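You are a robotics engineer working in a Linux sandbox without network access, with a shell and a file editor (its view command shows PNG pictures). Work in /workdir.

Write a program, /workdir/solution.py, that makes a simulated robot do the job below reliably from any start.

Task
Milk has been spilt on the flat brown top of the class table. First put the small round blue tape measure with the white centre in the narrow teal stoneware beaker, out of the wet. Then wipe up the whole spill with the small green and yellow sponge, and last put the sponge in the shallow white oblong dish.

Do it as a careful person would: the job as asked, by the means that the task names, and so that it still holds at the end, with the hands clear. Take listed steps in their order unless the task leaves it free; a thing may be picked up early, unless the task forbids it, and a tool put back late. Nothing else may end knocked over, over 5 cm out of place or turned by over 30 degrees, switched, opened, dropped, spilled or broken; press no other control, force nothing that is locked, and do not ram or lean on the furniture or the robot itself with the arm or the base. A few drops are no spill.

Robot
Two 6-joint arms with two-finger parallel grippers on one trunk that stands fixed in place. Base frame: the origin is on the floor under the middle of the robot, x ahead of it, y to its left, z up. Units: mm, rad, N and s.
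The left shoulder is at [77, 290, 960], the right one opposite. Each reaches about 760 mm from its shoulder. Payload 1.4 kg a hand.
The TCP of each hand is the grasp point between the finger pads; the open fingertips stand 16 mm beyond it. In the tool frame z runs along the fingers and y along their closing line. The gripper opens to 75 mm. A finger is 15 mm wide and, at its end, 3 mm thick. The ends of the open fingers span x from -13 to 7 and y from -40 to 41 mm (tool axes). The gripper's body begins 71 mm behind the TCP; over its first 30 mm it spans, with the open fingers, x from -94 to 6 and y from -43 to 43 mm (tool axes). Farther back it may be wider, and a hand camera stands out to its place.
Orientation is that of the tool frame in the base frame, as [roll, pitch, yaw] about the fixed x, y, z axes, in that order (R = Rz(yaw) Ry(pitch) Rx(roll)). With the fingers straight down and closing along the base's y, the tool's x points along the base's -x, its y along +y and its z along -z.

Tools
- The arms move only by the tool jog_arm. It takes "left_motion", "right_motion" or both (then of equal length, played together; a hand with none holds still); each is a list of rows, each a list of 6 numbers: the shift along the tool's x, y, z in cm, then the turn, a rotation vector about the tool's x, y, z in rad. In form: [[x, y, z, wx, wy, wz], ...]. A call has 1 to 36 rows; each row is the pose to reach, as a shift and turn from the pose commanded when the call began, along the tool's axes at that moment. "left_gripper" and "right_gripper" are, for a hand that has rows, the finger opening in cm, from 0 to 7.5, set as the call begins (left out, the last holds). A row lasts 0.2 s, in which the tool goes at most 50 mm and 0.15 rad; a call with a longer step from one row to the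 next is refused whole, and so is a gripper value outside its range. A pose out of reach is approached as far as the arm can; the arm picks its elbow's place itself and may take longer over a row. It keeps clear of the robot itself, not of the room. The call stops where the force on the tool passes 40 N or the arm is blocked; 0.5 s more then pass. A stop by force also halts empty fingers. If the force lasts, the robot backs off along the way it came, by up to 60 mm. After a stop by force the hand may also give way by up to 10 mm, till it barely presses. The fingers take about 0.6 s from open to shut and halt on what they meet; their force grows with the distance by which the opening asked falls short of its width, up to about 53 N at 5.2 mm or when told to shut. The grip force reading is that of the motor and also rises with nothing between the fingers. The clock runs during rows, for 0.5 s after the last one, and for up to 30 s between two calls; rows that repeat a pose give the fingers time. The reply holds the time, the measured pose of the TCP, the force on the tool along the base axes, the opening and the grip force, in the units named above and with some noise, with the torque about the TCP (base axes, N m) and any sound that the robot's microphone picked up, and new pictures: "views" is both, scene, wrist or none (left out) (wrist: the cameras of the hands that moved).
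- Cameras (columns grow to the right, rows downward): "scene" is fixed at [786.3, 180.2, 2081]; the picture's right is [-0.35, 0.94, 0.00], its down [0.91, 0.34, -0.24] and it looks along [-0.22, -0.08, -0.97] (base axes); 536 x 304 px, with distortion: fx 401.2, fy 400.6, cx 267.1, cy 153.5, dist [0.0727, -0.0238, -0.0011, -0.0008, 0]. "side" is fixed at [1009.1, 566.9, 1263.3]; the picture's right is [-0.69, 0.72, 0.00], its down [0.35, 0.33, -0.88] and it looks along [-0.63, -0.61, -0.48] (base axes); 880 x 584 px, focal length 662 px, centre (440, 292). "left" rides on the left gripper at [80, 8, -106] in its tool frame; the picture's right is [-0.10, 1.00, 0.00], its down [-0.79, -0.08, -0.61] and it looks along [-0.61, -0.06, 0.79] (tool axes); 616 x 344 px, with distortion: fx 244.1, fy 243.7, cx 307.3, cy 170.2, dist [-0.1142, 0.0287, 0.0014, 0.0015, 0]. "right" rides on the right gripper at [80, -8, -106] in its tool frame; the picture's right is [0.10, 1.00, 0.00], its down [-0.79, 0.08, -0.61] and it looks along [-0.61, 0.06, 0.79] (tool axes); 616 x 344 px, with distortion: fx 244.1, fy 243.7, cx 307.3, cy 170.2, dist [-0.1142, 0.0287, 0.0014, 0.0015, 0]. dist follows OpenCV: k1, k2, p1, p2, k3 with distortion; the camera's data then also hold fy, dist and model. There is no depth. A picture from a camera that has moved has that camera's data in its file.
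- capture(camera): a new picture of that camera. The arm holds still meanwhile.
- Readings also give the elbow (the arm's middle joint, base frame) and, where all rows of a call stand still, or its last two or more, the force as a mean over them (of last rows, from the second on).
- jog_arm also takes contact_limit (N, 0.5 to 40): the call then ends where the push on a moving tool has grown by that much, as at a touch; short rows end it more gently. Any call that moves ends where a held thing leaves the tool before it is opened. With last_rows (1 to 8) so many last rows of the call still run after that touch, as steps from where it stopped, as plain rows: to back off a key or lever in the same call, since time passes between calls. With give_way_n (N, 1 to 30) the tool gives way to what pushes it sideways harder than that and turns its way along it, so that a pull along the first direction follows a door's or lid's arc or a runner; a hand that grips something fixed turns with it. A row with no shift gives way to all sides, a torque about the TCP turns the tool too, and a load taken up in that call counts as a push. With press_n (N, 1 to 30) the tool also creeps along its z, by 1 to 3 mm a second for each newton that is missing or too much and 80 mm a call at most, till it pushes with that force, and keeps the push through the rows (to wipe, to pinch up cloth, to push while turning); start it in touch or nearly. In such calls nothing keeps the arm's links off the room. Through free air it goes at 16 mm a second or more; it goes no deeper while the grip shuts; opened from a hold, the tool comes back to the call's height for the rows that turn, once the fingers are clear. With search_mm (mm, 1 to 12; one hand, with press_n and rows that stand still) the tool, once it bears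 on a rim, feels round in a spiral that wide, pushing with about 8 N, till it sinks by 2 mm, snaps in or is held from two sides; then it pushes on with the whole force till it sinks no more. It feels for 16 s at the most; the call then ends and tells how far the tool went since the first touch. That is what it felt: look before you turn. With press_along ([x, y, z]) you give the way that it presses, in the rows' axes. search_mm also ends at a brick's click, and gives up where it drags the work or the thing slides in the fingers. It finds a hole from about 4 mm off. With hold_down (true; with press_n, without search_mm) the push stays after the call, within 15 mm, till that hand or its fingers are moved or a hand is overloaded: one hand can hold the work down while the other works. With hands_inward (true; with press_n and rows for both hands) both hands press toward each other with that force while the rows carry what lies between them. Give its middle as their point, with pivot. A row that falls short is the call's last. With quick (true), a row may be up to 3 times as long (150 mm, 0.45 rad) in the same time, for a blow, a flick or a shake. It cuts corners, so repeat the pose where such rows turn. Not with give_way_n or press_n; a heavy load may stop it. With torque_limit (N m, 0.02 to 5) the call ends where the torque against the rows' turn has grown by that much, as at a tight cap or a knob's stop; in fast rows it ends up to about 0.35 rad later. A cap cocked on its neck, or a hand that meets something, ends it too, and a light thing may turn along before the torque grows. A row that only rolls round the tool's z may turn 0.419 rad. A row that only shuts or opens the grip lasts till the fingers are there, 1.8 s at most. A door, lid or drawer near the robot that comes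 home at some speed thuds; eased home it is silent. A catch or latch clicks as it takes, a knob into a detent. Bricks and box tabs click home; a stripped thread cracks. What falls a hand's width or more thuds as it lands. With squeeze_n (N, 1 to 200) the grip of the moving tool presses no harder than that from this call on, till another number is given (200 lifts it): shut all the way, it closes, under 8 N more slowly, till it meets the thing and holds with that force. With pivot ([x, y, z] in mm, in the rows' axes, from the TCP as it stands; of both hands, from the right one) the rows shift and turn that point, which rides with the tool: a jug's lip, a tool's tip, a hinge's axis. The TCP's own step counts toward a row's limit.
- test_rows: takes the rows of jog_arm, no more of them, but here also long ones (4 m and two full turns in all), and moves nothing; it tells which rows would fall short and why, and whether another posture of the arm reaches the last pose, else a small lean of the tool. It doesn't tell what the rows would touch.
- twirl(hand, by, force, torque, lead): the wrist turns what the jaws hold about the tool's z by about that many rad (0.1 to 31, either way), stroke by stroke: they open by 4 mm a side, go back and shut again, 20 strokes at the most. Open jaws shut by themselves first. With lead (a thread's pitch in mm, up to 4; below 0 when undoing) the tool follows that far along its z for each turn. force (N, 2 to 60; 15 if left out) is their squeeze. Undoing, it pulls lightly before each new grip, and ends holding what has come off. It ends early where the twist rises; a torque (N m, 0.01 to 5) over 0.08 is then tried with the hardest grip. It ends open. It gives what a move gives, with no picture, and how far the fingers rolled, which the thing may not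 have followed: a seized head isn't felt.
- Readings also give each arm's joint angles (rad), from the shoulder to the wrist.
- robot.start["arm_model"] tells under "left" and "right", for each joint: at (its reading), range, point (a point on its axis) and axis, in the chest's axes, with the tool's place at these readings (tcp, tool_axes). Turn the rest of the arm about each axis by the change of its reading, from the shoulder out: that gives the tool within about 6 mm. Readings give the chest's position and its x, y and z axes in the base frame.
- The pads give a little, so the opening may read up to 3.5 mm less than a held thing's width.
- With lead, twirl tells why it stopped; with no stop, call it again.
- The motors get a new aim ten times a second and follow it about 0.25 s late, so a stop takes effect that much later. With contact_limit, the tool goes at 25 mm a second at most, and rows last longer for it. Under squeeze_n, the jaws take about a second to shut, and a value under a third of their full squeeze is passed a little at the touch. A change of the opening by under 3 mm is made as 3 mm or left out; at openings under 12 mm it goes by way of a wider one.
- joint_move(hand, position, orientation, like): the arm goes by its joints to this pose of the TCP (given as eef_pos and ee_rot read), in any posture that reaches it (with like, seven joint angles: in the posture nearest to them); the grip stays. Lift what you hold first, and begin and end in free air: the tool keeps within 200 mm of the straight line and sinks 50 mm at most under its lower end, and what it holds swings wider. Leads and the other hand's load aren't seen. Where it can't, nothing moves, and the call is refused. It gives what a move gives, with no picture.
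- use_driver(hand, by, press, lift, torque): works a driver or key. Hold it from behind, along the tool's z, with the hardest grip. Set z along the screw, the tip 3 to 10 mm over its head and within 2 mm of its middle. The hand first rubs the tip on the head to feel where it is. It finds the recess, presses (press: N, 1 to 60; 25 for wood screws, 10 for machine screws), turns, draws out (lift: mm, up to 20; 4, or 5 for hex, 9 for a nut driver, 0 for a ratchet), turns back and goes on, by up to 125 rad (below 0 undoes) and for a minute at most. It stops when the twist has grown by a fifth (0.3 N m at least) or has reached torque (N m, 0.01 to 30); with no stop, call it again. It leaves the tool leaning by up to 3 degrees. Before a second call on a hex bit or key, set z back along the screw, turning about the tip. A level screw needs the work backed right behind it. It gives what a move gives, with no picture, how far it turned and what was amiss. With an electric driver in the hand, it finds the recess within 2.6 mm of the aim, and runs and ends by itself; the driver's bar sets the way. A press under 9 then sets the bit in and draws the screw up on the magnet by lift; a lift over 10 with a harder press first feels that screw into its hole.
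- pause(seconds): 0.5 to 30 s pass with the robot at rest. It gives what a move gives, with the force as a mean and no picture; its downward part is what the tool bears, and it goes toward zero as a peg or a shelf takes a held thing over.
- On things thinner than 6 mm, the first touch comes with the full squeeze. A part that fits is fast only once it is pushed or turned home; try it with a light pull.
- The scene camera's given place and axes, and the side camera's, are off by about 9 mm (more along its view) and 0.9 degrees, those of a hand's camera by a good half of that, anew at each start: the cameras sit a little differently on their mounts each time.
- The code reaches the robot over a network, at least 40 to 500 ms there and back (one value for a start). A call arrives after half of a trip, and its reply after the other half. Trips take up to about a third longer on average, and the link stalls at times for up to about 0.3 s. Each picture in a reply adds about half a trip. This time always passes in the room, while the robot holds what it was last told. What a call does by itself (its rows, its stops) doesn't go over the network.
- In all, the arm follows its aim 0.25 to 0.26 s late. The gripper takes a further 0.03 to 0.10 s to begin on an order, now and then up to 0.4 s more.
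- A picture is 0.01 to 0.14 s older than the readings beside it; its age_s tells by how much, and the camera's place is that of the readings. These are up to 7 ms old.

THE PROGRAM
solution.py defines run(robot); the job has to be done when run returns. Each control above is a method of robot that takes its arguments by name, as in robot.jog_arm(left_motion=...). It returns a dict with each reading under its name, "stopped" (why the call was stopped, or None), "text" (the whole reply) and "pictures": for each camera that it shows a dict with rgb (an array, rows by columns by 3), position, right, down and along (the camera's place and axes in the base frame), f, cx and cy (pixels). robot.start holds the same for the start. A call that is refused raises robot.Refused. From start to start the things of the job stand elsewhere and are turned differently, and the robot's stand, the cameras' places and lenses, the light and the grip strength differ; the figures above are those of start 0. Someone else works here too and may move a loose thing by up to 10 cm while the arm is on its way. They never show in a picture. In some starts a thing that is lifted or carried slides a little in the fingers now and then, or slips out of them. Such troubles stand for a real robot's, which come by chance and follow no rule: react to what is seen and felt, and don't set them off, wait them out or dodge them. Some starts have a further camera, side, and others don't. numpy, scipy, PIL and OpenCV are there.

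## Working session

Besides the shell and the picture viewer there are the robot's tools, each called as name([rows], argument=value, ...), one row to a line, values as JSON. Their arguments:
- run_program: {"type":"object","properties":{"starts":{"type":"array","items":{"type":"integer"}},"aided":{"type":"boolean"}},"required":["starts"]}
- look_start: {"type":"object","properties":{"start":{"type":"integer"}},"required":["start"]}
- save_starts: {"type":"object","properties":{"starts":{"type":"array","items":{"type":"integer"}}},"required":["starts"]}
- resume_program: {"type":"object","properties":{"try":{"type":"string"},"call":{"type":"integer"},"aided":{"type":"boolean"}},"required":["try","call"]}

Start 0 reads:
time: 0.0
left_eef_pos: [304.2, 137.3, 1016.2]
left_ee_rot: [-3.138, 0.003, 3.14]
left_ft_force: [0.9, 0.7, 0.5]
left_moment: [-0.02, 0.01, -0.01]
left_finger_gap: 75.1
left_grasp_force: 0.1
left_joint angles: [0.513, 0.232, 0.0, 1.421, 1.484, 1.569, 0.511]
left_elbow: [129.9, 260.1, 1217.0]
right_eef_pos: [304.5, -133.2, 1016.1]
right_ee_rot: [3.131, -0.001, -3.14]
right_ft_force: [-0.5, 0.0, 0.7]
right_moment: [0.0, 0.02, 0.01]
right_finger_gap: 75.1
right_grasp_force: 0.0
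right_joint angles: [0.52, 0.243, 0.0, 1.41, 1.485, 1.56, 0.517]
right_elbow: [132.2, -259.2, 1216.0]
chest position: [-0.0, -0.0, 960.1]
chest axes: [[1.0, 0.0, 0.0], [0.0, 1.0, 0.0], [0.0, 0.0, 1.0]]
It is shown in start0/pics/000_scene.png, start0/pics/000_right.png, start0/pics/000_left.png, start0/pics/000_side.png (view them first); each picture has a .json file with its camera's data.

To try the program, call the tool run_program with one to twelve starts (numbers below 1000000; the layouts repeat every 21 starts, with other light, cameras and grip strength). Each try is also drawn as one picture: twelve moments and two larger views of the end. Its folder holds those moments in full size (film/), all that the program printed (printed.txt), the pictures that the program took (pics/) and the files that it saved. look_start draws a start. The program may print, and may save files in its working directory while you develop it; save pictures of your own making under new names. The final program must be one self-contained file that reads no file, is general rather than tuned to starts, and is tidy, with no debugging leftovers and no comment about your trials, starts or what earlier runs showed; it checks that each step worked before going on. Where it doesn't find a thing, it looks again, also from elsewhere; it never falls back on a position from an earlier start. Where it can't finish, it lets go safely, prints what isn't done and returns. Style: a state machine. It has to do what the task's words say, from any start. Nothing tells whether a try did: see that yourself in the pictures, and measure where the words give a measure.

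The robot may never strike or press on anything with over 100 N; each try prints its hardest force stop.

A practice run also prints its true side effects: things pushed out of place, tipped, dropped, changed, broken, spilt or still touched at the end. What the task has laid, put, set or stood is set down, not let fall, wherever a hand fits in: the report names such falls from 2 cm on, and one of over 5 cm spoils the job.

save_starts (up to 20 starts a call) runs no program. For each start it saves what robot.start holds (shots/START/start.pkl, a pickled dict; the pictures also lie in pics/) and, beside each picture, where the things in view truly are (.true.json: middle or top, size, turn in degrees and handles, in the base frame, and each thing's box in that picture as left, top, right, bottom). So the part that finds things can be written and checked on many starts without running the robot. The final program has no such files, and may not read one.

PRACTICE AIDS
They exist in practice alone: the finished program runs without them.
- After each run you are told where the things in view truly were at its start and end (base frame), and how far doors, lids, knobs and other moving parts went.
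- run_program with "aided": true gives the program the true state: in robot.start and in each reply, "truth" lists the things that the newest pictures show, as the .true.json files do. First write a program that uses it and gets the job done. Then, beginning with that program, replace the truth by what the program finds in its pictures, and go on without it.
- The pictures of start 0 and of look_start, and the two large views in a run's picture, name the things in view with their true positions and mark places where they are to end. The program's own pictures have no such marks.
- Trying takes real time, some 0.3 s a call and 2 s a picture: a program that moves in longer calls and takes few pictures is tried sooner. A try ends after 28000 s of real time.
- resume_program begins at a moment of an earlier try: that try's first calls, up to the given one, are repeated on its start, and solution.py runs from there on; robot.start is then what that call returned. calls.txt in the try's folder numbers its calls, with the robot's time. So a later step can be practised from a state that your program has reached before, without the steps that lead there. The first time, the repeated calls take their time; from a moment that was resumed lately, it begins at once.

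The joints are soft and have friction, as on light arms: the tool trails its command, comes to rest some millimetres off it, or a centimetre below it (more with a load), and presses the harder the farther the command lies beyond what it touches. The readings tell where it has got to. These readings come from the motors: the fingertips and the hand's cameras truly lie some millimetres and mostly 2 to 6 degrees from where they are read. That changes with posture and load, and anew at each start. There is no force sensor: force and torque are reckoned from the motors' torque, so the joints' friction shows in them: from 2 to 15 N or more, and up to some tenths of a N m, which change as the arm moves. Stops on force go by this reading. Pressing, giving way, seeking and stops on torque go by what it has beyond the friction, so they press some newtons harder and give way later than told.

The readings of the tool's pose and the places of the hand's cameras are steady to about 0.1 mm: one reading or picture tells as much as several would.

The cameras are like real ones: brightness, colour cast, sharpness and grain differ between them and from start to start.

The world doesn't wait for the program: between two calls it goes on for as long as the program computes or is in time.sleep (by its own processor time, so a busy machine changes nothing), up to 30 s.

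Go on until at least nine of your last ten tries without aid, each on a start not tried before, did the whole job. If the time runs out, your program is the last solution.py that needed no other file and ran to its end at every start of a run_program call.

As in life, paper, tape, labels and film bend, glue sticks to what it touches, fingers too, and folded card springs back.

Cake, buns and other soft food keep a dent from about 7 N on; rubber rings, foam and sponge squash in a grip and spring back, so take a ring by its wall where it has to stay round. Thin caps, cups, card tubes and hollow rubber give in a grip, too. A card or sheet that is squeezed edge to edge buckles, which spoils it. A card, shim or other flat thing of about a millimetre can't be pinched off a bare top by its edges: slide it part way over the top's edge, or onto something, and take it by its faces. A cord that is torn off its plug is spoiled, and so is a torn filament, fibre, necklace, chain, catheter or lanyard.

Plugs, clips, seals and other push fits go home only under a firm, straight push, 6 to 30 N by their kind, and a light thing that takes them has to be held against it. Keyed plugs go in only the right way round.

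```bash
cd /workdir; ls -laR . | head -50; cat start0/pics/*.json; nproc; free -g; python3 -V; python3 -c "import cv2, scipy, numpy; print(cv2.__version__, scipy.__version__, numpy.__version__)"
```

```text
.:
total 16
drwxr-xr-x  4 agent agent 4096 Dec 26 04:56 .
drwxr-xr-x 22 root  root  4096 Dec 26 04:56 ..
drwxr-xr-x  2 agent agent 4096 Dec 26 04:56 pics
drwxr-xr-x  3 agent agent 4096 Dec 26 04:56 start0

./pics:
total 8
drwxr-xr-x 2 agent agent 4096 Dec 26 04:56 .
drwxr-xr-x 4 agent agent 4096 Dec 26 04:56 ..

./start0:
total 12
drwxr-xr-x 3 agent agent 4096 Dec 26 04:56 .
drwxr-xr-x 4 agent agent 4096 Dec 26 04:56 ..
drwxr-xr-x 2 agent agent 4096 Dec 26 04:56 pics

./start0/pics:
total 1736
drwxr-xr-x 2 agent agent   4096 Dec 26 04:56 .
drwxr-xr-x 3 agent agent   4096 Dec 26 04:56 ..
-rw-r--r-- 1 agent agent    275 Jan  1  1970 000_left.json
-rw-r--r-- 1 agent agent 280435 Jan  1  1970 000_left.png
-rw-r--r-- 1 agent agent    273 Jan  1  1970 000_right.json
-rw-r--r-- 1 agent agent 313380 Jan  1  1970 000_right.png
-rw-r--r-- 1 agent agent    274 Jan  1  1970 000_scene.json
-rw-r--r-- 1 agent agent 294456 Jan  1  1970 000_scene.png
-rw-r--r-- 1 agent agent    197 Jan  1  1970 000_side.json
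-rw-r--r-- 1 agent agent 859814 Jan  1  1970 000_side.png
{"position": [224.9, 145.4, 1122.7], "right": [0.0995, 0.9951, -0.0035], "down": [0.7839, -0.0762, 0.6162], "along": [0.6129, -0.064, -0.7876], "f": 244.1, "cx": 307.3, "cy": 170.2, "fy": 243.7, "dist": [-0.1142, 0.0287, 0.0014, 0.0015, 0], "model": "radial", "age_s": 0.037}{"position": [226.0, -142.8, 1123.1], "right": [-0.0991, 0.995, 0.0105], "down": [0.7872, 0.0719, 0.6125], "along": [0.6086, 0.069, -0.7904], "f": 244.1, "cx": 307.3, "cy": 170.2, "fy": 243.7, "dist": [-0.1142, 0.0287, 0.0014, 0.0015, 0], "model": "radial", "age_s": 0.013}{"position": [786.3, 180.2, 2081.0], "right": [-0.3505, 0.9366, 0.0], "down": [0.91, 0.3406, -0.2366], "along": [-0.2216, -0.0829, -0.9716], "f": 401.2, "cx": 267.1, "cy": 153.5, "fy": 400.6, "dist": [0.0727, -0.0238, -0.0011, -0.0008, 0], "model": "radial", "age_s": 0.019}{"position": [1009.1, 566.9, 1263.3], "right": [-0.6935, 0.7204, 0.0], "down": [0.3457, 0.3328, -0.8774], "along": [-0.6321, -0.6085, -0.4798], "f": 662.0, "cx": 440.0, "cy": 292.0, "age_s": 0.018}2
               total        used        free      shared  buff/cache   available
Mem:               3           0           3           0           0           3
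Swap:              0           0           0
Python 3.13.15
4.12.0 1.16.1 2.3.5
```

View /workdir/start0/pics/000_scene.png

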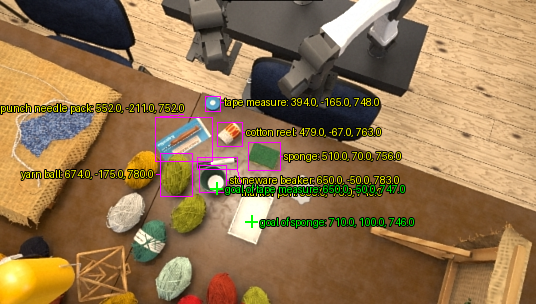

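View /workdir/start0/pics/000_side.png

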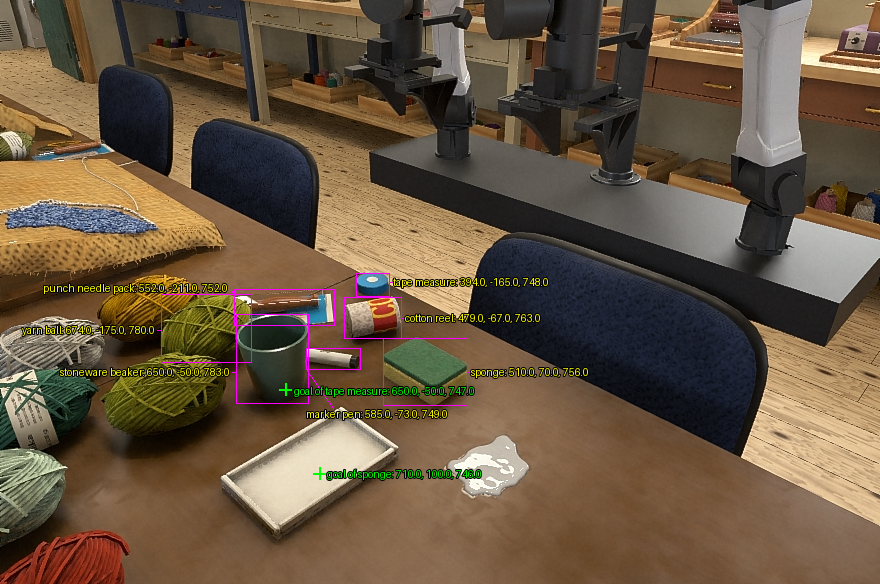

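View /workdir/start0/pics/000_left.png

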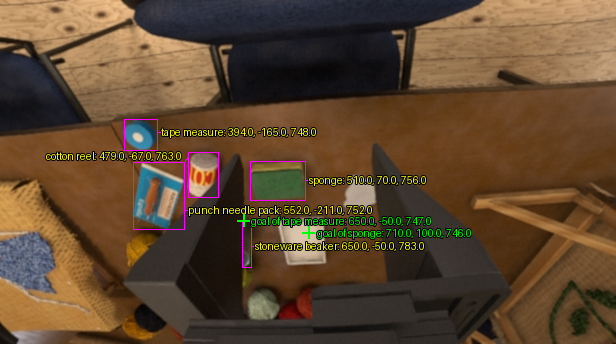

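View /workdir/start0/pics/000_right.png

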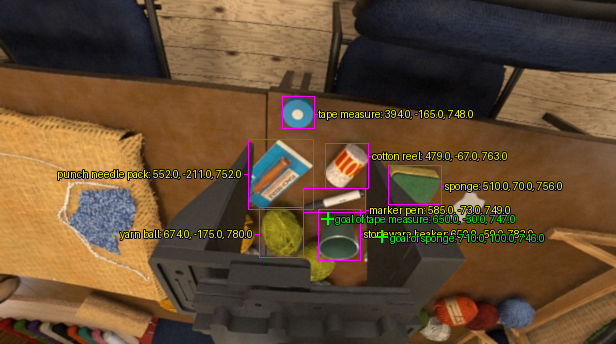

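save_starts(starts=[0,1,2,3,4,5,6,7,8,9,10,11,12,13,14,15,16,17,18,19])

```text
shots/0: start.pkl, pics/000_scene.true.json, pics/000_right.true.json, pics/000_left.true.json, pics/000_side.true.json
shots/1: start.pkl, pics/000_scene.true.json, pics/000_right.true.json, pics/000_left.true.json, pics/000_side.true.json
shots/2: start.pkl, pics/000_scene.true.json, pics/000_right.true.json, pics/000_left.true.json, pics/000_side.true.json
shots/3: start.pkl, pics/000_scene.true.json, pics/000_right.true.json, pics/000_left.true.json, pics/000_side.true.json
shots/4: start.pkl, pics/000_scene.true.json, pics/000_right.true.json, pics/000_left.true.json, pics/000_side.true.json
shots/5: start.pkl, pics/000_scene.true.json, pics/000_right.true.json, pics/000_left.true.json, pics/000_side.true.json
shots/6: start.pkl, pics/000_scene.true.json, pics/000_right.true.json, pics/000_left.true.json, pics/000_side.true.json
shots/7: start.pkl, pics/000_scene.true.json, pics/000_right.true.json, pics/000_left.true.json, pics/000_side.true.json
shots/8: start.pkl, pics/000_scene.true.json, pics/000_right.true.json, pics/000_left.true.json, pics/000_side.true.json
shots/9: start.pkl, pics/000_scene.true.json, pics/000_right.true.json, pics/000_left.true.json, pics/000_side.true.json
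shots/10: start.pkl, pics/000_scene.true.json, pics/000_right.true.json, pics/000_left.true.json, pics/000_side.true.json
shots/11: start.pkl, pics/000_scene.true.json, pics/000_right.true.json, pics/000_left.true.json, pics/000_side.true.json
shots/12: start.pkl, pics/000_scene.true.json, pics/000_right.true.json, pics/000_left.true.json, pics/000_side.true.json
shots/13: start.pkl, pics/000_scene.true.json, pics/000_right.true.json, pics/000_left.true.json, pics/000_side.true.json
shots/14: start.pkl, pics/000_scene.true.json, pics/000_right.true.json, pics/000_left.true.json, pics/000_side.true.json
shots/15: start.pkl, pics/000_scene.true.json, pics/000_right.true.json, pics/000_left.true.json, pics/000_side.true.json
shots/16: start.pkl, pics/000_scene.true.json, pics/000_right.true.json, pics/000_left.true.json, pics/000_side.true.json
shots/17: start.pkl, pics/000_scene.true.json, pics/000_right.true.json, pics/000_left.true.json, pics/000_side.true.json
shots/18: start.pkl, pics/000_scene.true.json, pics/000_right.true.json, pics/000_left.true.json, pics/000_side.true.json
shots/19: start.pkl, pics/000_scene.true.json, pics/000_right.true.json, pics/000_left.true.json, pics/000_side.true.json
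```

```bash
cd /workdir; ls shots/0 shots/0/pics; cat shots/0/pics/000_scene.true.json; echo; python3 -c "
import pickle
s=pickle.load(open('shots/0/start.pkl','rb'))
for k,v in s.items():
    if k=='pictures':
        for c,p in v.items(): print(c,{kk:(vv if kk!='rgb' else vv.shape) for kk,vv in p.items()})
    else: print(k,repr(v))
"
```

```text
shots/0:
pics
start.pkl

shots/0/pics:
000_left.json
000_left.png
000_left.true.json
000_right.json
000_right.png
000_right.true.json
000_scene.json
000_scene.png
000_scene.true.json
000_side.json
000_side.png
000_side.true.json
{"time_s": 0.0, "things": [{"name": "tape measure", "centre": [394.0, -165.0, 748.0], "size": [51.0, 51.0, 16.0], "yaw": -143.0, "tilt": 0, "foot_top_z": [740.0, 756.0], "box": [205, 96, 220, 111]}, {"name": "stoneware beaker", "centre": [650.0, -50.0, 783.0], "size": [86.0, 82.0, 86.0], "yaw": 0.0, "tilt": 0, "foot_top_z": [740.0, 826.0], "box": [199, 165, 226, 192]}, {"name": "sponge", "centre": [510.0, 70.0, 756.0], "corners": [[540.0, 115.0, 769.0], [480.0, 115.0, 743.0], [480.0, 25.0, 743.0], [540.0, 25.0, 743.0]], "top_z": 772.0, "box": [248, 142, 280, 170]}, {"name": "wool soap dish", "top": [710.0, 100.0, 746.0], "size": [144.0, 84.0], "yaw": 0.0}, {"name": "cotton reel", "centre": [479.0, -67.0, 763.0], "size": [70.0, 34.0, 46.0], "yaw": -25.0, "tilt": 0, "foot_top_z": [740.0, 786.0], "box": [217, 122, 242, 146]}, {"name": "punch needle pack", "centre": [552.0, -211.0, 752.0], "size": [175.0, 86.0, 25.0], "yaw": -35.0, "tilt": 0, "foot_top_z": [740.0, 765.0], "box": [155, 117, 212, 161]}, {"name": "marker pen", "centre": [585.0, -73.0, 749.0], "size": [135.0, 20.0, 18.0], "yaw": -60.0, "tilt": 0, "foot_top_z": [740.0, 758.0], "box": [197, 157, 237, 169]}, {"name": "yarn ball", "centre": [674.0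, -175.0, 780.0], "size": [133.0, 90.0, 80.0], "yaw": 10.0, "tilt": 0, "foot_top_z": [740.0, 820.0], "box": [160, 153, 192, 196]}]}
stopped None
text 'time: 0.0\nleft_eef_pos: [304.2, 137.3, 1016.2]\nleft_ee_rot: [-3.138, 0.003, 3.14]\nleft_ft_force: [0.9, 0.7, 0.5]\nleft_moment: [-0.02, 0.01, -0.01]\nleft_finger_gap: 75.1\nleft_grasp_force: 0.1\nleft_joint angles: [0.513, 0.232, 0.0, 1.421, 1.484, 1.569, 0.511]\nleft_elbow: [129.9, 260.1, 1217.0]\nright_eef_pos: [304.5, -133.2, 1016.1]\nright_ee_rot: [3.131, -0.001, -3.14]\nright_ft_force: [-0.5, 0.0, 0.7]\nright_moment: [0.0, 0.02, 0.01]\nright_finger_gap: 75.1\nright_grasp_force: 0.0\nright_joint angles: [0.52, 0.243, 0.0, 1.41, 1.485, 1.56, 0.517]\nright_elbow: [132.2, -259.2, 1216.0]\nchest position: [-0.0, -0.0, 960.1]\nchest axes: [[1.0, 0.0, 0.0], [0.0, 1.0, 0.0], [0.0, 0.0, 1.0]]'
time 0.0
left_eef_pos [304.2, 137.3, 1016.2]
left_ee_rot [-3.138, 0.003, 3.14]
left_ft_force [0.9, 0.7, 0.5]
left_moment [-0.02, 0.01, -0.01]
left_finger_gap 75.1
left_grasp_force 0.1
left_joint angles [0.513, 0.232, 0.0, 1.421, 1.484, 1.569, 0.511]
left_elbow [129.9, 260.1, 1217.0]
right_eef_pos [304.5, -133.2, 1016.1]
right_ee_rot [3.131, -0.001, -3.14]
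right_ft_force [-0.5, 0.0, 0.7]
right_moment [0.0, 0.02, 0.01]
right_finger_gap 75.1
right_grasp_force 0.0
right_joint angles [0.52, 0.243, 0.0, 1.41, 1.485, 1.56, 0.517]
right_elbow [132.2, -259.2, 1216.0]
chest position [-0.0, -0.0, 960.1]
chest axes [[1.0, 0.0, 0.0], [0.0, 1.0, 0.0], [0.0, 0.0, 1.0]]
scene {'position': array([ 786.3,  180.2, 2081. ]), 'right': array([-0.3505,  0.9366,  0.    ]), 'down': array([ 0.91  ,  0.3406, -0.2366]), 'along': array([-0.2216, -0.0829, -0.9716]), 'f': 401.2, 'cx': 267.1, 'cy': 153.5, 'fy': 400.6, 'dist': array([ 0.0727, -0.0238, -0.0011, -0.0008,  0.    ]), 'model': 'radial', 'age_s': 0.019, 'rgb': (304, 536, 3)}
right {'position': array([ 226. , -142.8, 1123.1]), 'right': array([-0.0991,  0.995 ,  0.0105]), 'down': array([0.7872, 0.0719, 0.6125]), 'along': array([ 0.6086,  0.069 , -0.7904]), 'f': 244.1, 'cx': 307.3, 'cy': 170.2, 'fy': 243.7, 'dist': array([-0.1142,  0.0287,  0.0014,  0.0015,  0.    ]), 'model': 'radial', 'age_s': 0.013, 'rgb': (344, 616, 3)}
left {'position': array([ 224.9,  145.4, 1122.7]), 'right': array([ 0.0995,  0.9951, -0.0035]), 'down': array([ 0.7839, -0.0762,  0.6162]), 'along': array([ 0.6129, -0.064 , -0.7876]), 'f': 244.1, 'cx': 307.3, 'cy': 170.2, 'fy': 243.7, 'dist': array([-0.1142,  0.0287,  0.0014,  0.0015,  0.    ]), 'model': 'radial', 'age_s': 0.037, 'rgb': (344, 616, 3)}
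side {'position': array([1009.1,  566.9, 1263.3]), 'right': array([-0.6935,  0.7204,  0.    ]), 'down': array([ 0.3457,  0.3328, -0.8774]), 'along': array([-0.6321, -0.6085, -0.4798]), 'f': 662.0, 'cx': 440.0, 'cy': 292.0, 'age_s': 0.018, 'rgb': (584, 880, 3)}
arm_model {'left': {'at': [0.5133, 0.23195, 0.0, 1.42052, 1.48353, 1.5694, 0.51156], 'range': [[-2.58309, 3.01942], [-1.53589, 2.05949], [0.0, 0.0], [0.03491, 3.05433], [-1.53589, 1.53589], [0.03491, 3.10669], [-2.05949, 2.05949]], 'point': [[60.0, 300.0, -40.9], [77.4, 290.2, 0.0], [77.4, 290.2, 0.0], [130.3, 260.4, 256.9], [347.2, 138.1, 296.8], [382.0, 118.5, 223.0], [347.8, 137.7, 187.5]], 'axis': [[0.0, 0.0, -1.0], [0.491, 0.8711, 0.0], [0.0, 0.0, 0.0], [0.491, 0.8711, 0.0], [0.491, 0.8711, 0.0], [0.8711, -0.491, 0.0056], [-0.0042, 0.0039, 1.0]], 'slides': [False, False, False, False, False, False, False], 'tcp': [304.3, 137.3, 56.3], 'tool_axes': [[-1.0, 0.0017, -0.0042], [0.0017, 1.0, -0.0039], [0.0042, -0.0039, -1.0]]}, 'right': {'at': [0.51924, 0.24225, 0.0, 1.40953, 1.48562, 1.56085, 0.51732], 'range': [[-2.58309, 3.01942], [-1.53589, 2.05949], [0.0, 0.0], [0.03491, 3.05433], [-1.53589, 1.53589], [0.03491, 3.10669], [-2.05949, 2.05949]], 'point': [[60.0, -300.0, -40.9], [77.4, -290.1, 0.0], [77.4, -290.1, 0.0], [132.3, -258.6, 256.3], [348.5, -135.0, 296.3], [383.1, -115.3, 222.5], [348.8, -134.5, 187.0]], 'axis': [[0.0, 0.0, 1.0], [-0.4962, 0.8682, 0.0], [0.0, 0.0, 0.0], [-0.4962, 0.8682, 0.0], [-0.4962, 0.8682, 0.0], [-0.8682, -0.4962, -0.0043], [-0.0012, 0.0108, -0.9999]], 'slides': [False, False, False, False, False, False, False], 'tcp': [304.6, -133.2, 56.1], 'tool_axes': [[-1.0, -0.002, 0.0012], [-0.002, 0.9999, 0.0108], [-0.0012, 0.0108, -0.9999]]}}
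```

save_starts(starts=[20,21,22,23,24,25,26,27,28,29,30,31,32,33,34,35,36,37,38,39])

```text
shots/20: start.pkl, pics/000_scene.true.json, pics/000_right.true.json, pics/000_left.true.json, pics/000_side.true.json
shots/21: start.pkl, pics/000_scene.true.json, pics/000_right.true.json, pics/000_left.true.json, pics/000_side.true.json
shots/22: start.pkl, pics/000_scene.true.json, pics/000_right.true.json, pics/000_left.true.json, pics/000_side.true.json
shots/23: start.pkl, pics/000_scene.true.json, pics/000_right.true.json, pics/000_left.true.json, pics/000_side.true.json
shots/24: start.pkl, pics/000_scene.true.json, pics/000_right.true.json, pics/000_left.true.json, pics/000_side.true.json
shots/25: start.pkl, pics/000_scene.true.json, pics/000_right.true.json, pics/000_left.true.json, pics/000_side.true.json
shots/26: start.pkl, pics/000_scene.true.json, pics/000_right.true.json, pics/000_left.true.json, pics/000_side.true.json
shots/27: start.pkl, pics/000_scene.true.json, pics/000_right.true.json, pics/000_left.true.json, pics/000_side.true.json
shots/28: start.pkl, pics/000_scene.true.json, pics/000_right.true.json, pics/000_left.true.json, pics/000_side.true.json
shots/29: start.pkl, pics/000_scene.true.json, pics/000_right.true.json, pics/000_left.true.json, pics/000_side.true.json
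shots/30: start.pkl, pics/000_scene.true.json, pics/000_right.true.json, pics/000_left.true.json, pics/000_side.true.json
shots/31: start.pkl, pics/000_scene.true.json, pics/000_right.true.json, pics/000_left.true.json, pics/000_side.true.json
shots/32: start.pkl, pics/000_scene.true.json, pics/000_right.true.json, pics/000_left.true.json, pics/000_side.true.json
shots/33: start.pkl, pics/000_scene.true.json, pics/000_right.true.json, pics/000_left.true.json, pics/000_side.true.json
shots/34: start.pkl, pics/000_scene.true.json, pics/000_right.true.json, pics/000_left.true.json, pics/000_side.true.json
shots/35: start.pkl, pics/000_scene.true.json, pics/000_right.true.json, pics/000_left.true.json, pics/000_side.true.json
shots/36: start.pkl, pics/000_scene.true.json, pics/000_right.true.json, pics/000_left.true.json, pics/000_side.true.json
shots/37: start.pkl, pics/000_scene.true.json, pics/000_right.true.json, pics/000_left.true.json, pics/000_side.true.json
shots/38: start.pkl, pics/000_scene.true.json, pics/000_right.true.json, pics/000_left.true.json, pics/000_side.true.json
shots/39: start.pkl, pics/000_scene.true.json, pics/000_right.true.json, pics/000_left.true.json, pics/000_side.true.json
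```

```bash
cd /workdir; mkdir -p dev; cat > dev/mont.py <<'E'
import sys,pickle,cv2,numpy as np
cam=sys.argv[1]; a,b=int(sys.argv[2]),int(sys.argv[3]); cols=int(sys.argv[4]); sc=float(sys.argv[5]) if len(sys.argv)>5 else 1
ims=[]
for i in range(a,b):
    s=pickle.load(open(f'shots/{i}/start.pkl','rb'))
    if cam not in s['pictures']: continue
    im=s['pictures'][cam]['rgb'][...,::-1].copy()
    im=cv2.resize(im,None,fx=sc,fy=sc,interpolation=cv2.INTER_AREA if sc<1 else cv2.INTER_CUBIC)
    cv2.putText(im,str(i),(5,20),0,.7,(0,0,255),2); ims.append(im)
H=max(i.shape[0] for i in ims);W=max(i.shape[1] for i in ims)
ims=[cv2.copyMakeBorder(i,0,H-i.shape[0],0,W-i.shape[1],0) for i in ims]
while len(ims)%cols: ims.append(np.zeros_like(ims[0]))
cv2.imwrite('dev/m.png',np.vstack([np.hstack(ims[i:i+cols]) for i in range(0,len(ims),cols)]))
E
python3 dev/mont.py scene 0 12 3; cp dev/m.png dev/m1.png; python3 dev/mont.py scene 12 24 3; cp dev/m.png dev/m2.png
python3 - <<'E'
import pickle,json,glob
for i in range(40):
    s=pickle.load(open(f'shots/{i}/start.pkl','rb'))
    T={}
    for f in glob.glob(f'shots/{i}/pics/*.true.json'):
        for t in json.load(open(f))['things']: T[t['name']]=t
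    print(i,list(s['pictures']),s['chest position'],s['left_eef_pos'],s['pictures']['scene']['position'],s['pictures']['scene']['f'])
    if i<22:
      for n,t in T.items():
        print('    ',n,t.get('centre',t.get('top')),t.get('size',t.get('corners')),t.get('yaw'))
E
```

```text
0 ['scene', 'right', 'left', 'side'] [-0.0, -0.0, 960.1] [304.2, 137.3, 1016.2] [ 786.3  180.2 2081. ] 401.2
     tape measure [394.0, -165.0, 748.0] [51.0, 51.0, 16.0] -143.0
     stoneware beaker [650.0, -50.0, 783.0] [86.0, 82.0, 86.0] 0.0
     sponge [510.0, 70.0, 756.0] [[540.0, 115.0, 769.0], [480.0, 115.0, 743.0], [480.0, 25.0, 743.0], [540.0, 25.0, 743.0]] None
     wool soap dish [710.0, 100.0, 746.0] [144.0, 84.0] 0.0
     cotton reel [479.0, -67.0, 763.0] [70.0, 34.0, 46.0] -25.0
     punch needle pack [552.0, -211.0, 752.0] [175.0, 86.0, 25.0] -35.0
     marker pen [585.0, -73.0, 749.0] [135.0, 20.0, 18.0] -60.0
     yarn ball [674.0, -175.0, 780.0] [133.0, 90.0, 80.0] 10.0
1 ['scene', 'right', 'left', 'side'] [0.1, 0.2, 959.8] [252.9, 100.0, 1015.9] [ 688.4  211.  1730.1] 286.9
     tape measure [408.0, -194.0, 748.0] [51.0, 51.0, 16.0] 111.0
     stoneware beaker [650.0, -50.0, 783.0] [86.0, 82.0, 86.0] 0.0
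     sponge [510.0, 70.0, 756.0] [[540.0, 115.0, 769.0], [480.0, 115.0, 743.0], [480.0, 25.0, 743.0], [540.0, 25.0, 743.0]] None
     wool soap dish [710.0, 100.0, 746.0] [144.0, 84.0] 0.0
     cotton reel [479.0, -67.0, 763.0] [70.0, 34.0, 46.0] -25.0
     punch needle pack [552.0, -211.0, 752.0] [175.0, 86.0, 25.0] -35.0
     marker pen [585.0, -73.0, 749.0] [135.0, 20.0, 18.0] -60.0
     yarn ball [674.0, -175.0, 780.0] [133.0, 90.0, 80.0] 10.0
2 ['scene', 'right', 'left', 'side'] [-0.1, 0.2, 960.0] [297.4, 152.0, 1016.3] [ 667.7  114.3 1783.9] 304.1
     tape measure [416.0, -160.0, 748.0] [51.0, 51.0, 16.0] -4.0
     stoneware beaker [650.0, -50.0, 783.0] [86.0, 82.0, 86.0] 0.0
     sponge [510.0, 70.0, 756.0] [[540.0, 115.0, 769.0], [480.0, 115.0, 743.0], [480.0, 25.0, 743.0], [540.0, 25.0, 743.0]] None
     wool soap dish [710.0, 100.0, 746.0] [144.0, 84.0] 0.0
     cotton reel [479.0, -67.0, 763.0] [70.0, 34.0, 46.0] -25.0
     punch needle pack [552.0, -211.0, 752.0] [175.0, 86.0, 25.0] -35.0
3 ['scene', 'right', 'left', 'side'] [0.0, -0.1, 960.1] [293.2, 158.8, 1017.2] [ 387.4  -92.4 1837.7] 317.3
     tape measure [398.0, -191.0, 748.0] [51.0, 51.0, 16.0] -76.0
     stoneware beaker [650.0, -50.0, 783.0] [86.0, 82.0, 86.0] 0.0
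     sponge [510.0, 70.0, 756.0] [[540.0, 115.0, 769.0], [480.0, 115.0, 743.0], [480.0, 25.0, 743.0], [540.0, 25.0, 743.0]] None
     wool soap dish [710.0, 100.0, 746.0] [144.0, 84.0] 0.0
     cotton reel [479.0, -67.0, 763.0] [70.0, 34.0, 46.0] -25.0
     punch needle pack [552.0, -211.0, 752.0] [175.0, 86.0, 25.0] -35.0
4 ['scene', 'right', 'left', 'side'] [-0.0, 0.0, 960.1] [298.6, 145.7, 1016.7] [ 507.   -55.  1836.9] 306.2
     tape measure [401.0, -163.0, 748.0] [51.0, 51.0, 16.0] 119.0
     stoneware beaker [650.0, -50.0, 783.0] [86.0, 82.0, 86.0] 0.0
     sponge [510.0, 70.0, 756.0] [[540.0, 115.0, 769.0], [480.0, 115.0, 743.0], [480.0, 25.0, 743.0], [540.0, 25.0, 743.0]] None
     wool soap dish [710.0, 100.0, 746.0] [144.0, 84.0] 0.0
     cotton reel [479.0, -67.0, 763.0] [70.0, 34.0, 46.0] -25.0
     punch needle pack [552.0, -211.0, 752.0] [175.0, 86.0, 25.0] -35.0
5 ['scene', 'right', 'left', 'side'] [0.1, -0.0, 960.0] [304.0, 135.3, 1016.3] [ 296.7 -293.1 1806.6] 373.4
     tape measure [399.0, -163.0, 748.0] [51.0, 51.0, 16.0] 75.0
     stoneware beaker [650.0, -50.0, 783.0] [86.0, 82.0, 86.0] 0.0
     sponge [510.0, 70.0, 756.0] [[540.0, 115.0, 769.0], [480.0, 115.0, 743.0], [480.0, 25.0, 743.0], [540.0, 25.0, 743.0]] None
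     wool soap dish [710.0, 100.0, 746.0] [144.0, 84.0] 0.0
     cotton reel [479.0, -67.0, 763.0] [70.0, 34.0, 46.0] -25.0
     marker pen [585.0, -73.0, 749.0] [135.0, 20.0, 18.0] -60.0
     punch needle pack [552.0, -211.0, 752.0] [175.0, 86.0, 25.0] -35.0
6 ['scene', 'right', 'left', 'side'] [-0.1, 0.1, 960.2] [298.0, 147.7, 1016.1] [ 475.4  128.5 1810.6] 393.5
     tape measure [396.0, -182.0, 748.0] [51.0, 51.0, 16.0] -53.0
     stoneware beaker [650.0, -50.0, 783.0] [86.0, 82.0, 86.0] 0.0
     sponge [510.0, 70.0, 756.0] [[540.0, 115.0, 769.0], [480.0, 115.0, 743.0], [480.0, 25.0, 743.0], [540.0, 25.0, 743.0]] None
     wool soap dish [710.0, 100.0, 746.0] [144.0, 84.0] 0.0
     cotton reel [479.0, -67.0, 763.0] [70.0, 34.0, 46.0] -25.0
7 ['scene', 'right', 'left', 'side'] [-0.1, -0.0, 960.1] [303.1, 141.9, 1016.2] [ 471.8    9.2 1829.5] 261.1
     tape measure [411.0, -158.0, 748.0] [51.0, 51.0, 16.0] 11.0
     stoneware beaker [650.0, -50.0, 783.0] [86.0, 82.0, 86.0] 0.0
     sponge [510.0, 70.0, 756.0] [[540.0, 115.0, 769.0], [480.0, 115.0, 743.0], [480.0, 25.0, 743.0], [540.0, 25.0, 743.0]] None
     wool soap dish [710.0, 100.0, 746.0] [144.0, 84.0] 0.0
     cotton reel [479.0, -67.0, 763.0] [70.0, 34.0, 46.0] -25.0
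     marker pen [585.0, -73.0, 749.0] [135.0, 20.0, 18.0] -60.0
     punch needle pack [552.0, -211.0, 752.0] [175.0, 86.0, 25.0] -35.0
8 ['scene', 'right', 'left', 'side'] [0.1, -0.2, 960.1] [291.5, 163.8, 1016.1] [ 650.7   36.5 1809.4] 331.2
     tape measure [396.0, -168.0, 748.0] [51.0, 51.0, 16.0] -60.0
     stoneware beaker [650.0, -50.0, 783.0] [86.0, 82.0, 86.0] 0.0
     sponge [510.0, 70.0, 756.0] [[540.0, 115.0, 769.0], [480.0, 115.0, 743.0], [480.0, 25.0, 743.0], [540.0, 25.0, 743.0]] None
     wool soap dish [710.0, 100.0, 746.0] [144.0, 84.0] 0.0
     cotton reel [479.0, -67.0, 763.0] [70.0, 34.0, 46.0] -25.0
     punch needle pack [552.0, -211.0, 752.0] [175.0, 86.0, 25.0] -35.0
9 ['scene', 'right', 'left', 'side'] [-0.1, -0.0, 960.0] [299.6, 148.5, 1015.8] [ 645.1  282.1 1723.8] 324.4
     tape measure [391.0, -162.0, 748.0] [51.0, 51.0, 16.0] 97.0
     stoneware beaker [650.0, -50.0, 783.0] [86.0, 82.0, 86.0] 0.0
     sponge [510.0, 70.0, 756.0] [[540.0, 115.0, 769.0], [480.0, 115.0, 743.0], [480.0, 25.0, 743.0], [540.0, 25.0, 743.0]] None
     wool soap dish [710.0, 100.0, 746.0] [144.0, 84.0] 0.0
     cotton reel [479.0, -67.0, 763.0] [70.0, 34.0, 46.0] -25.0
     punch needle pack [552.0, -211.0, 752.0] [175.0, 86.0, 25.0] -35.0
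     marker pen [585.0, -73.0, 749.0] [135.0, 20.0, 18.0] -60.0
     yarn ball [674.0, -175.0, 780.0] [133.0, 90.0, 80.0] 10.0
10 ['scene', 'right', 'left', 'side'] [-0.0, -0.1, 959.9] [303.0, 138.4, 1016.3] [ 551.    54.6 1781.1] 299.6
     tape measure [404.0, -189.0, 748.0] [51.0, 51.0, 16.0] 96.0
     stoneware beaker [650.0, -50.0, 783.0] [86.0, 82.0, 86.0] 0.0
     sponge [510.0, 70.0, 756.0] [[540.0, 115.0, 769.0], [480.0, 115.0, 743.0], [480.0, 25.0, 743.0], [540.0, 25.0, 743.0]] None
     wool soap dish [710.0, 100.0, 746.0] [144.0, 84.0] 0.0
     cotton reel [479.0, -67.0, 763.0] [70.0, 34.0, 46.0] -25.0
     punch needle pack [552.0, -211.0, 752.0] [175.0, 86.0, 25.0] -35.0
     marker pen [585.0, -73.0, 749.0] [135.0, 20.0, 18.0] -60.0
     yarn ball [674.0, -175.0, 780.0] [133.0, 90.0, 80.0] 10.0
11 ['scene', 'right', 'left', 'side'] [0.0, 0.1, 960.0] [291.8, 164.0, 1015.7] [ 305.9 -317.2 1801.7] 379.9
     tape measure [401.0, -176.0, 748.0] [51.0, 51.0, 16.0] 65.0
     stoneware beaker [650.0, -50.0, 783.0] [86.0, 82.0, 86.0] 0.0
     sponge [510.0, 70.0, 756.0] [[540.0, 115.0, 769.0], [480.0, 115.0, 743.0], [480.0, 25.0, 743.0], [540.0, 25.0, 743.0]] None
     wool soap dish [710.0, 100.0, 746.0] [144.0, 84.0] 0.0
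     cotton reel [479.0, -67.0, 763.0] [70.0, 34.0, 46.0] -25.0
     punch needle pack [552.0, -211.0, 752.0] [175.0, 86.0, 25.0] -35.0
12 ['scene', 'right', 'left', 'side'] [-0.1, 0.1, 960.1] [306.1, 136.1, 1016.4] [ 617.4  -29.4 1824.8] 307.2
     tape measure [395.0, -165.0, 748.0] [51.0, 51.0, 16.0] 106.0
     stoneware beaker [650.0, -50.0, 783.0] [86.0, 82.0, 86.0] 0.0
     sponge [510.0, 70.0, 756.0] [[540.0, 115.0, 769.0], [480.0, 115.0, 743.0], [480.0, 25.0, 743.0], [540.0, 25.0, 743.0]] None
     wool soap dish [710.0, 100.0, 746.0] [144.0, 84.0] 0.0
     cotton reel [479.0, -67.0, 763.0] [70.0, 34.0, 46.0] -25.0
     marker pen [585.0, -73.0, 749.0] [135.0, 20.0, 18.0] -60.0
     punch needle pack [552.0, -211.0, 752.0] [175.0, 86.0, 25.0] -35.0
13 ['scene', 'right', 'left', 'side'] [-0.0, 0.1, 959.8] [296.9, 151.4, 1016.4] [ 589.   132.4 1767.5] 310.5
     tape measure [407.0, -185.0, 748.0] [51.0, 51.0, 16.0] 120.0
     stoneware beaker [650.0, -50.0, 783.0] [86.0, 82.0, 86.0] 0.0
     sponge [510.0, 70.0, 756.0] [[540.0, 115.0, 769.0], [480.0, 115.0, 743.0], [480.0, 25.0, 743.0], [540.0, 25.0, 743.0]] None
     wool soap dish [710.0, 100.0, 746.0] [144.0, 84.0] 0.0
     cotton reel [479.0, -67.0, 763.0] [70.0, 34.0, 46.0] -25.0
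     punch needle pack [552.0, -211.0, 752.0] [175.0, 86.0, 25.0] -35.0
     marker pen [585.0, -73.0, 749.0] [135.0, 20.0, 18.0] -60.0
     yarn ball [674.0, -175.0, 780.0] [133.0, 90.0, 80.0] 10.0
14 ['scene', 'right', 'left', 'side'] [0.1, 0.1, 960.0] [251.2, 104.7, 1016.4] [ 539.5 -157.1 1834.6] 401.2
     tape measure [406.0, -180.0, 748.0] [51.0, 51.0, 16.0] -39.0
     stoneware beaker [650.0, -50.0, 783.0] [86.0, 82.0, 86.0] 0.0
     sponge [510.0, 70.0, 756.0] [[540.0, 115.0, 769.0], [480.0, 115.0, 743.0], [480.0, 25.0, 743.0], [540.0, 25.0, 743.0]] None
     wool soap dish [710.0, 100.0, 746.0] [144.0, 84.0] 0.0
     cotton reel [479.0, -67.0, 763.0] [70.0, 34.0, 46.0] -25.0
     punch needle pack [552.0, -211.0, 752.0] [175.0, 86.0, 25.0] -35.0
15 ['scene', 'right', 'left', 'side'] [-0.0, -0.1, 960.1] [284.7, 173.1, 1016.3] [ 286.8 -146.9 1824.2] 331.8
     tape measure [398.0, -177.0, 748.0] [51.0, 51.0, 16.0] 59.0
     stoneware beaker [650.0, -50.0, 783.0] [86.0, 82.0, 86.0] 0.0
     sponge [510.0, 70.0, 756.0] [[540.0, 115.0, 769.0], [480.0, 115.0, 743.0], [480.0, 25.0, 743.0], [540.0, 25.0, 743.0]] None
     wool soap dish [710.0, 100.0, 746.0] [144.0, 84.0] 0.0
     cotton reel [479.0, -67.0, 763.0] [70.0, 34.0, 46.0] -25.0
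16 ['scene', 'right', 'left', 'side'] [0.0, -0.2, 960.0] [250.9, 107.1, 1015.5] [ 746.8 -265.  1776.4] 401.2
     tape measure [410.0, -185.0, 748.0] [51.0, 51.0, 16.0] 8.0
     stoneware beaker [650.0, -50.0, 783.0] [86.0, 82.0, 86.0] 0.0
     sponge [510.0, 70.0, 756.0] [[540.0, 115.0, 769.0], [480.0, 115.0, 743.0], [480.0, 25.0, 743.0], [540.0, 25.0, 743.0]] None
     wool soap dish [710.0, 100.0, 746.0] [144.0, 84.0] 0.0
     cotton reel [479.0, -67.0, 763.0] [70.0, 34.0, 46.0] -25.0
     punch needle pack [552.0, -211.0, 752.0] [175.0, 86.0, 25.0] -35.0
17 ['scene', 'right', 'left', 'side'] [0.0, 0.1, 959.9] [295.8, 156.5, 1016.2] [ 689.3 -332.6 1784.3] 401.2
     tape measure [395.0, -174.0, 748.0] [51.0, 51.0, 16.0] 16.0
     stoneware beaker [650.0, -50.0, 783.0] [86.0, 82.0, 86.0] 0.0
     sponge [510.0, 70.0, 756.0] [[540.0, 115.0, 769.0], [480.0, 115.0, 743.0], [480.0, 25.0, 743.0], [540.0, 25.0, 743.0]] None
     wool soap dish [710.0, 100.0, 746.0] [144.0, 84.0] 0.0
     cotton reel [479.0, -67.0, 763.0] [70.0, 34.0, 46.0] -25.0
     punch needle pack [552.0, -211.0, 752.0] [175.0, 86.0, 25.0] -35.0
18 ['scene', 'right', 'left', 'side'] [0.0, -0.1, 960.0] [281.2, 177.5, 1015.9] [ 747.1   17.2 1788.1] 337.3
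     tape measure [391.0, -172.0, 748.0] [51.0, 51.0, 16.0] 94.0
     stoneware beaker [650.0, -50.0, 783.0] [86.0, 82.0, 86.0] 0.0
     sponge [510.0, 70.0, 756.0] [[540.0, 115.0, 769.0], [480.0, 115.0, 743.0], [480.0, 25.0, 743.0], [540.0, 25.0, 743.0]] None
     wool soap dish [710.0, 100.0, 746.0] [144.0, 84.0] 0.0
     cotton reel [479.0, -67.0, 763.0] [70.0, 34.0, 46.0] -25.0
     punch needle pack [552.0, -211.0, 752.0] [175.0, 86.0, 25.0] -35.0
19 ['scene', 'right', 'left', 'side'] [-0.1, 0.1, 960.0] [298.8, 145.0, 1016.4] [ 528.7  -83.7 1784. ] 401.2
     tape measure [395.0, -239.0, 748.0] [51.0, 51.0, 16.0] 162.0
     stoneware beaker [650.0, -100.0, 783.0] [86.0, 82.0, 86.0] 0.0
     sponge [510.0, 20.0, 756.0] [[540.0, 65.0, 769.0], [480.0, 65.0, 743.0], [480.0, -25.0, 743.0], [540.0, -25.0, 743.0]] None
     wool soap dish [710.0, 50.0, 746.0] [144.0, 84.0] 0.0
     cotton reel [479.0, -117.0, 763.0] [70.0, 34.0, 46.0] -25.0
     punch needle pack [552.0, -261.0, 752.0] [175.0, 86.0, 25.0] -35.0
     marker pen [585.0, -123.0, 749.0] [135.0, 20.0, 18.0] -60.0
20 ['scene', 'right', 'left', 'side'] [-0.1, -0.2, 960.0] [282.0, 178.4, 1015.6] [ 618.7  117.3 1764.1] 296.3
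     tape measure [404.0, -177.0, 748.0] [51.0, 51.0, 16.0] 93.0
     stoneware beaker [650.0, -50.0, 783.0] [86.0, 82.0, 86.0] 0.0
     sponge [510.0, 70.0, 756.0] [[540.0, 115.0, 769.0], [480.0, 115.0, 743.0], [480.0, 25.0, 743.0], [540.0, 25.0, 743.0]] None
     wool soap dish [710.0, 100.0, 746.0] [144.0, 84.0] 0.0
     cotton reel [479.0, -67.0, 763.0] [70.0, 34.0, 46.0] -25.0
     punch needle pack [552.0, -211.0, 752.0] [175.0, 86.0, 25.0] -35.0
     marker pen [585.0, -73.0, 749.0] [135.0, 20.0, 18.0] -60.0
     yarn ball [674.0, -175.0, 780.0] [133.0, 90.0, 80.0] 10.0
21 ['scene', 'right', 'left', 'side'] [0.1, 0.2, 959.9] [305.1, 135.5, 1016.4] [ 720.5   87.6 1781.4] 278.6
     tape measure [394.0, -165.0, 748.0] [51.0, 51.0, 16.0] -143.0
     stoneware beaker [650.0, -50.0, 783.0] [86.0, 82.0, 86.0] 0.0
     sponge [510.0, 70.0, 756.0] [[540.0, 115.0, 769.0], [480.0, 115.0, 743.0], [480.0, 25.0, 743.0], [540.0, 25.0, 743.0]] None
     wool soap dish [710.0, 100.0, 746.0] [144.0, 84.0] 0.0
     cotton reel [479.0, -67.0, 763.0] [70.0, 34.0, 46.0] -25.0
     marker pen [585.0, -73.0, 749.0] [135.0, 20.0, 18.0] -60.0
     punch needle pack [552.0, -211.0, 752.0] [175.0, 86.0, 25.0] -35.0
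22 ['scene', 'right', 'left', 'side'] [-0.1, 0.0, 959.9] [293.1, 157.9, 1016.0] [ 645.6   94.2 2109.2] 400.8
23 ['scene', 'right', 'left', 'side'] [0.0, -0.1, 960.1] [301.8, 143.0, 1016.2] [ 406.    37.6 1819.7] 401.2
24 ['scene', 'right', 'left', 'side'] [0.1, 0.2, 960.0] [297.6, 151.0, 1017.6] [ 363.    37.9 1823.1] 401.2
25 ['scene', 'right', 'left', 'side'] [-0.1, 0.1, 960.1] [299.3, 144.6, 1016.4] [ 589.5  275.3 1733.8] 361.1
26 ['scene', 'right', 'left', 'side'] [-0.0, 0.1, 960.1] [253.1, 100.0, 1016.0] [ 617.  -176.4 1747.7] 401.2
27 ['scene', 'right', 'left', 'side'] [-0.1, 0.1, 960.1] [300.6, 142.8, 1016.3] [ 480.7   39.4 1830.3] 264.1
28 ['scene', 'right', 'left', 'side'] [-0.1, -0.1, 960.0] [303.8, 140.1, 1016.3] [ 583.4   41.1 1817.4] 291.3
29 ['scene', 'right', 'left', 'side'] [-0.1, -0.0, 960.0] [281.1, 181.0, 1015.9] [ 243.9 -320.7 1786.7] 363.8
30 ['scene', 'right', 'left', 'side'] [0.1, 0.0, 960.0] [287.6, 166.8, 1016.3] [ 601.6 -237.7 1734.6] 401.2
31 ['scene', 'right', 'left', 'side'] [-0.0, -0.1, 960.0] [306.2, 136.0, 1016.1] [ 584.    76.5 1813.2] 252.5
32 ['scene', 'right', 'left', 'side'] [-0.0, -0.1, 959.9] [294.1, 155.2, 1016.4] [ 586.5   30.7 1821.7] 268.9
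33 ['scene', 'right', 'left', 'side'] [0.1, -0.1, 960.0] [255.0, 99.9, 1015.8] [ 332.    40.5 1819.4] 347.3
34 ['scene', 'right', 'left', 'side'] [-0.1, -0.0, 960.1] [287.6, 168.3, 1016.1] [ 119.3 -148.6 1768.1] 340.7
35 ['scene', 'right', 'left', 'side'] [0.1, 0.0, 960.0] [298.2, 152.8, 1016.5] [ 232.8   31.9 1794.6] 401.2
36 ['scene', 'right', 'left', 'side'] [-0.2, -0.1, 960.2] [253.6, 98.3, 1016.6] [ 708.  -316.1 1784.1] 401.2
37 ['scene', 'right', 'left', 'side'] [0.1, -0.4, 960.0] [252.1, 108.7, 1015.5] [ 539.9 -250.3 1821.3] 401.2
38 ['scene', 'right', 'left', 'side'] [-0.1, -0.1, 960.0] [284.0, 178.0, 1016.1] [ 305.5 -226.7 1820.4] 337.7
39 ['scene', 'right', 'left', 'side'] [0.2, -0.1, 960.0] [286.2, 169.3, 1015.9] [ 114.5 -215.5 1767.6] 327.4
```

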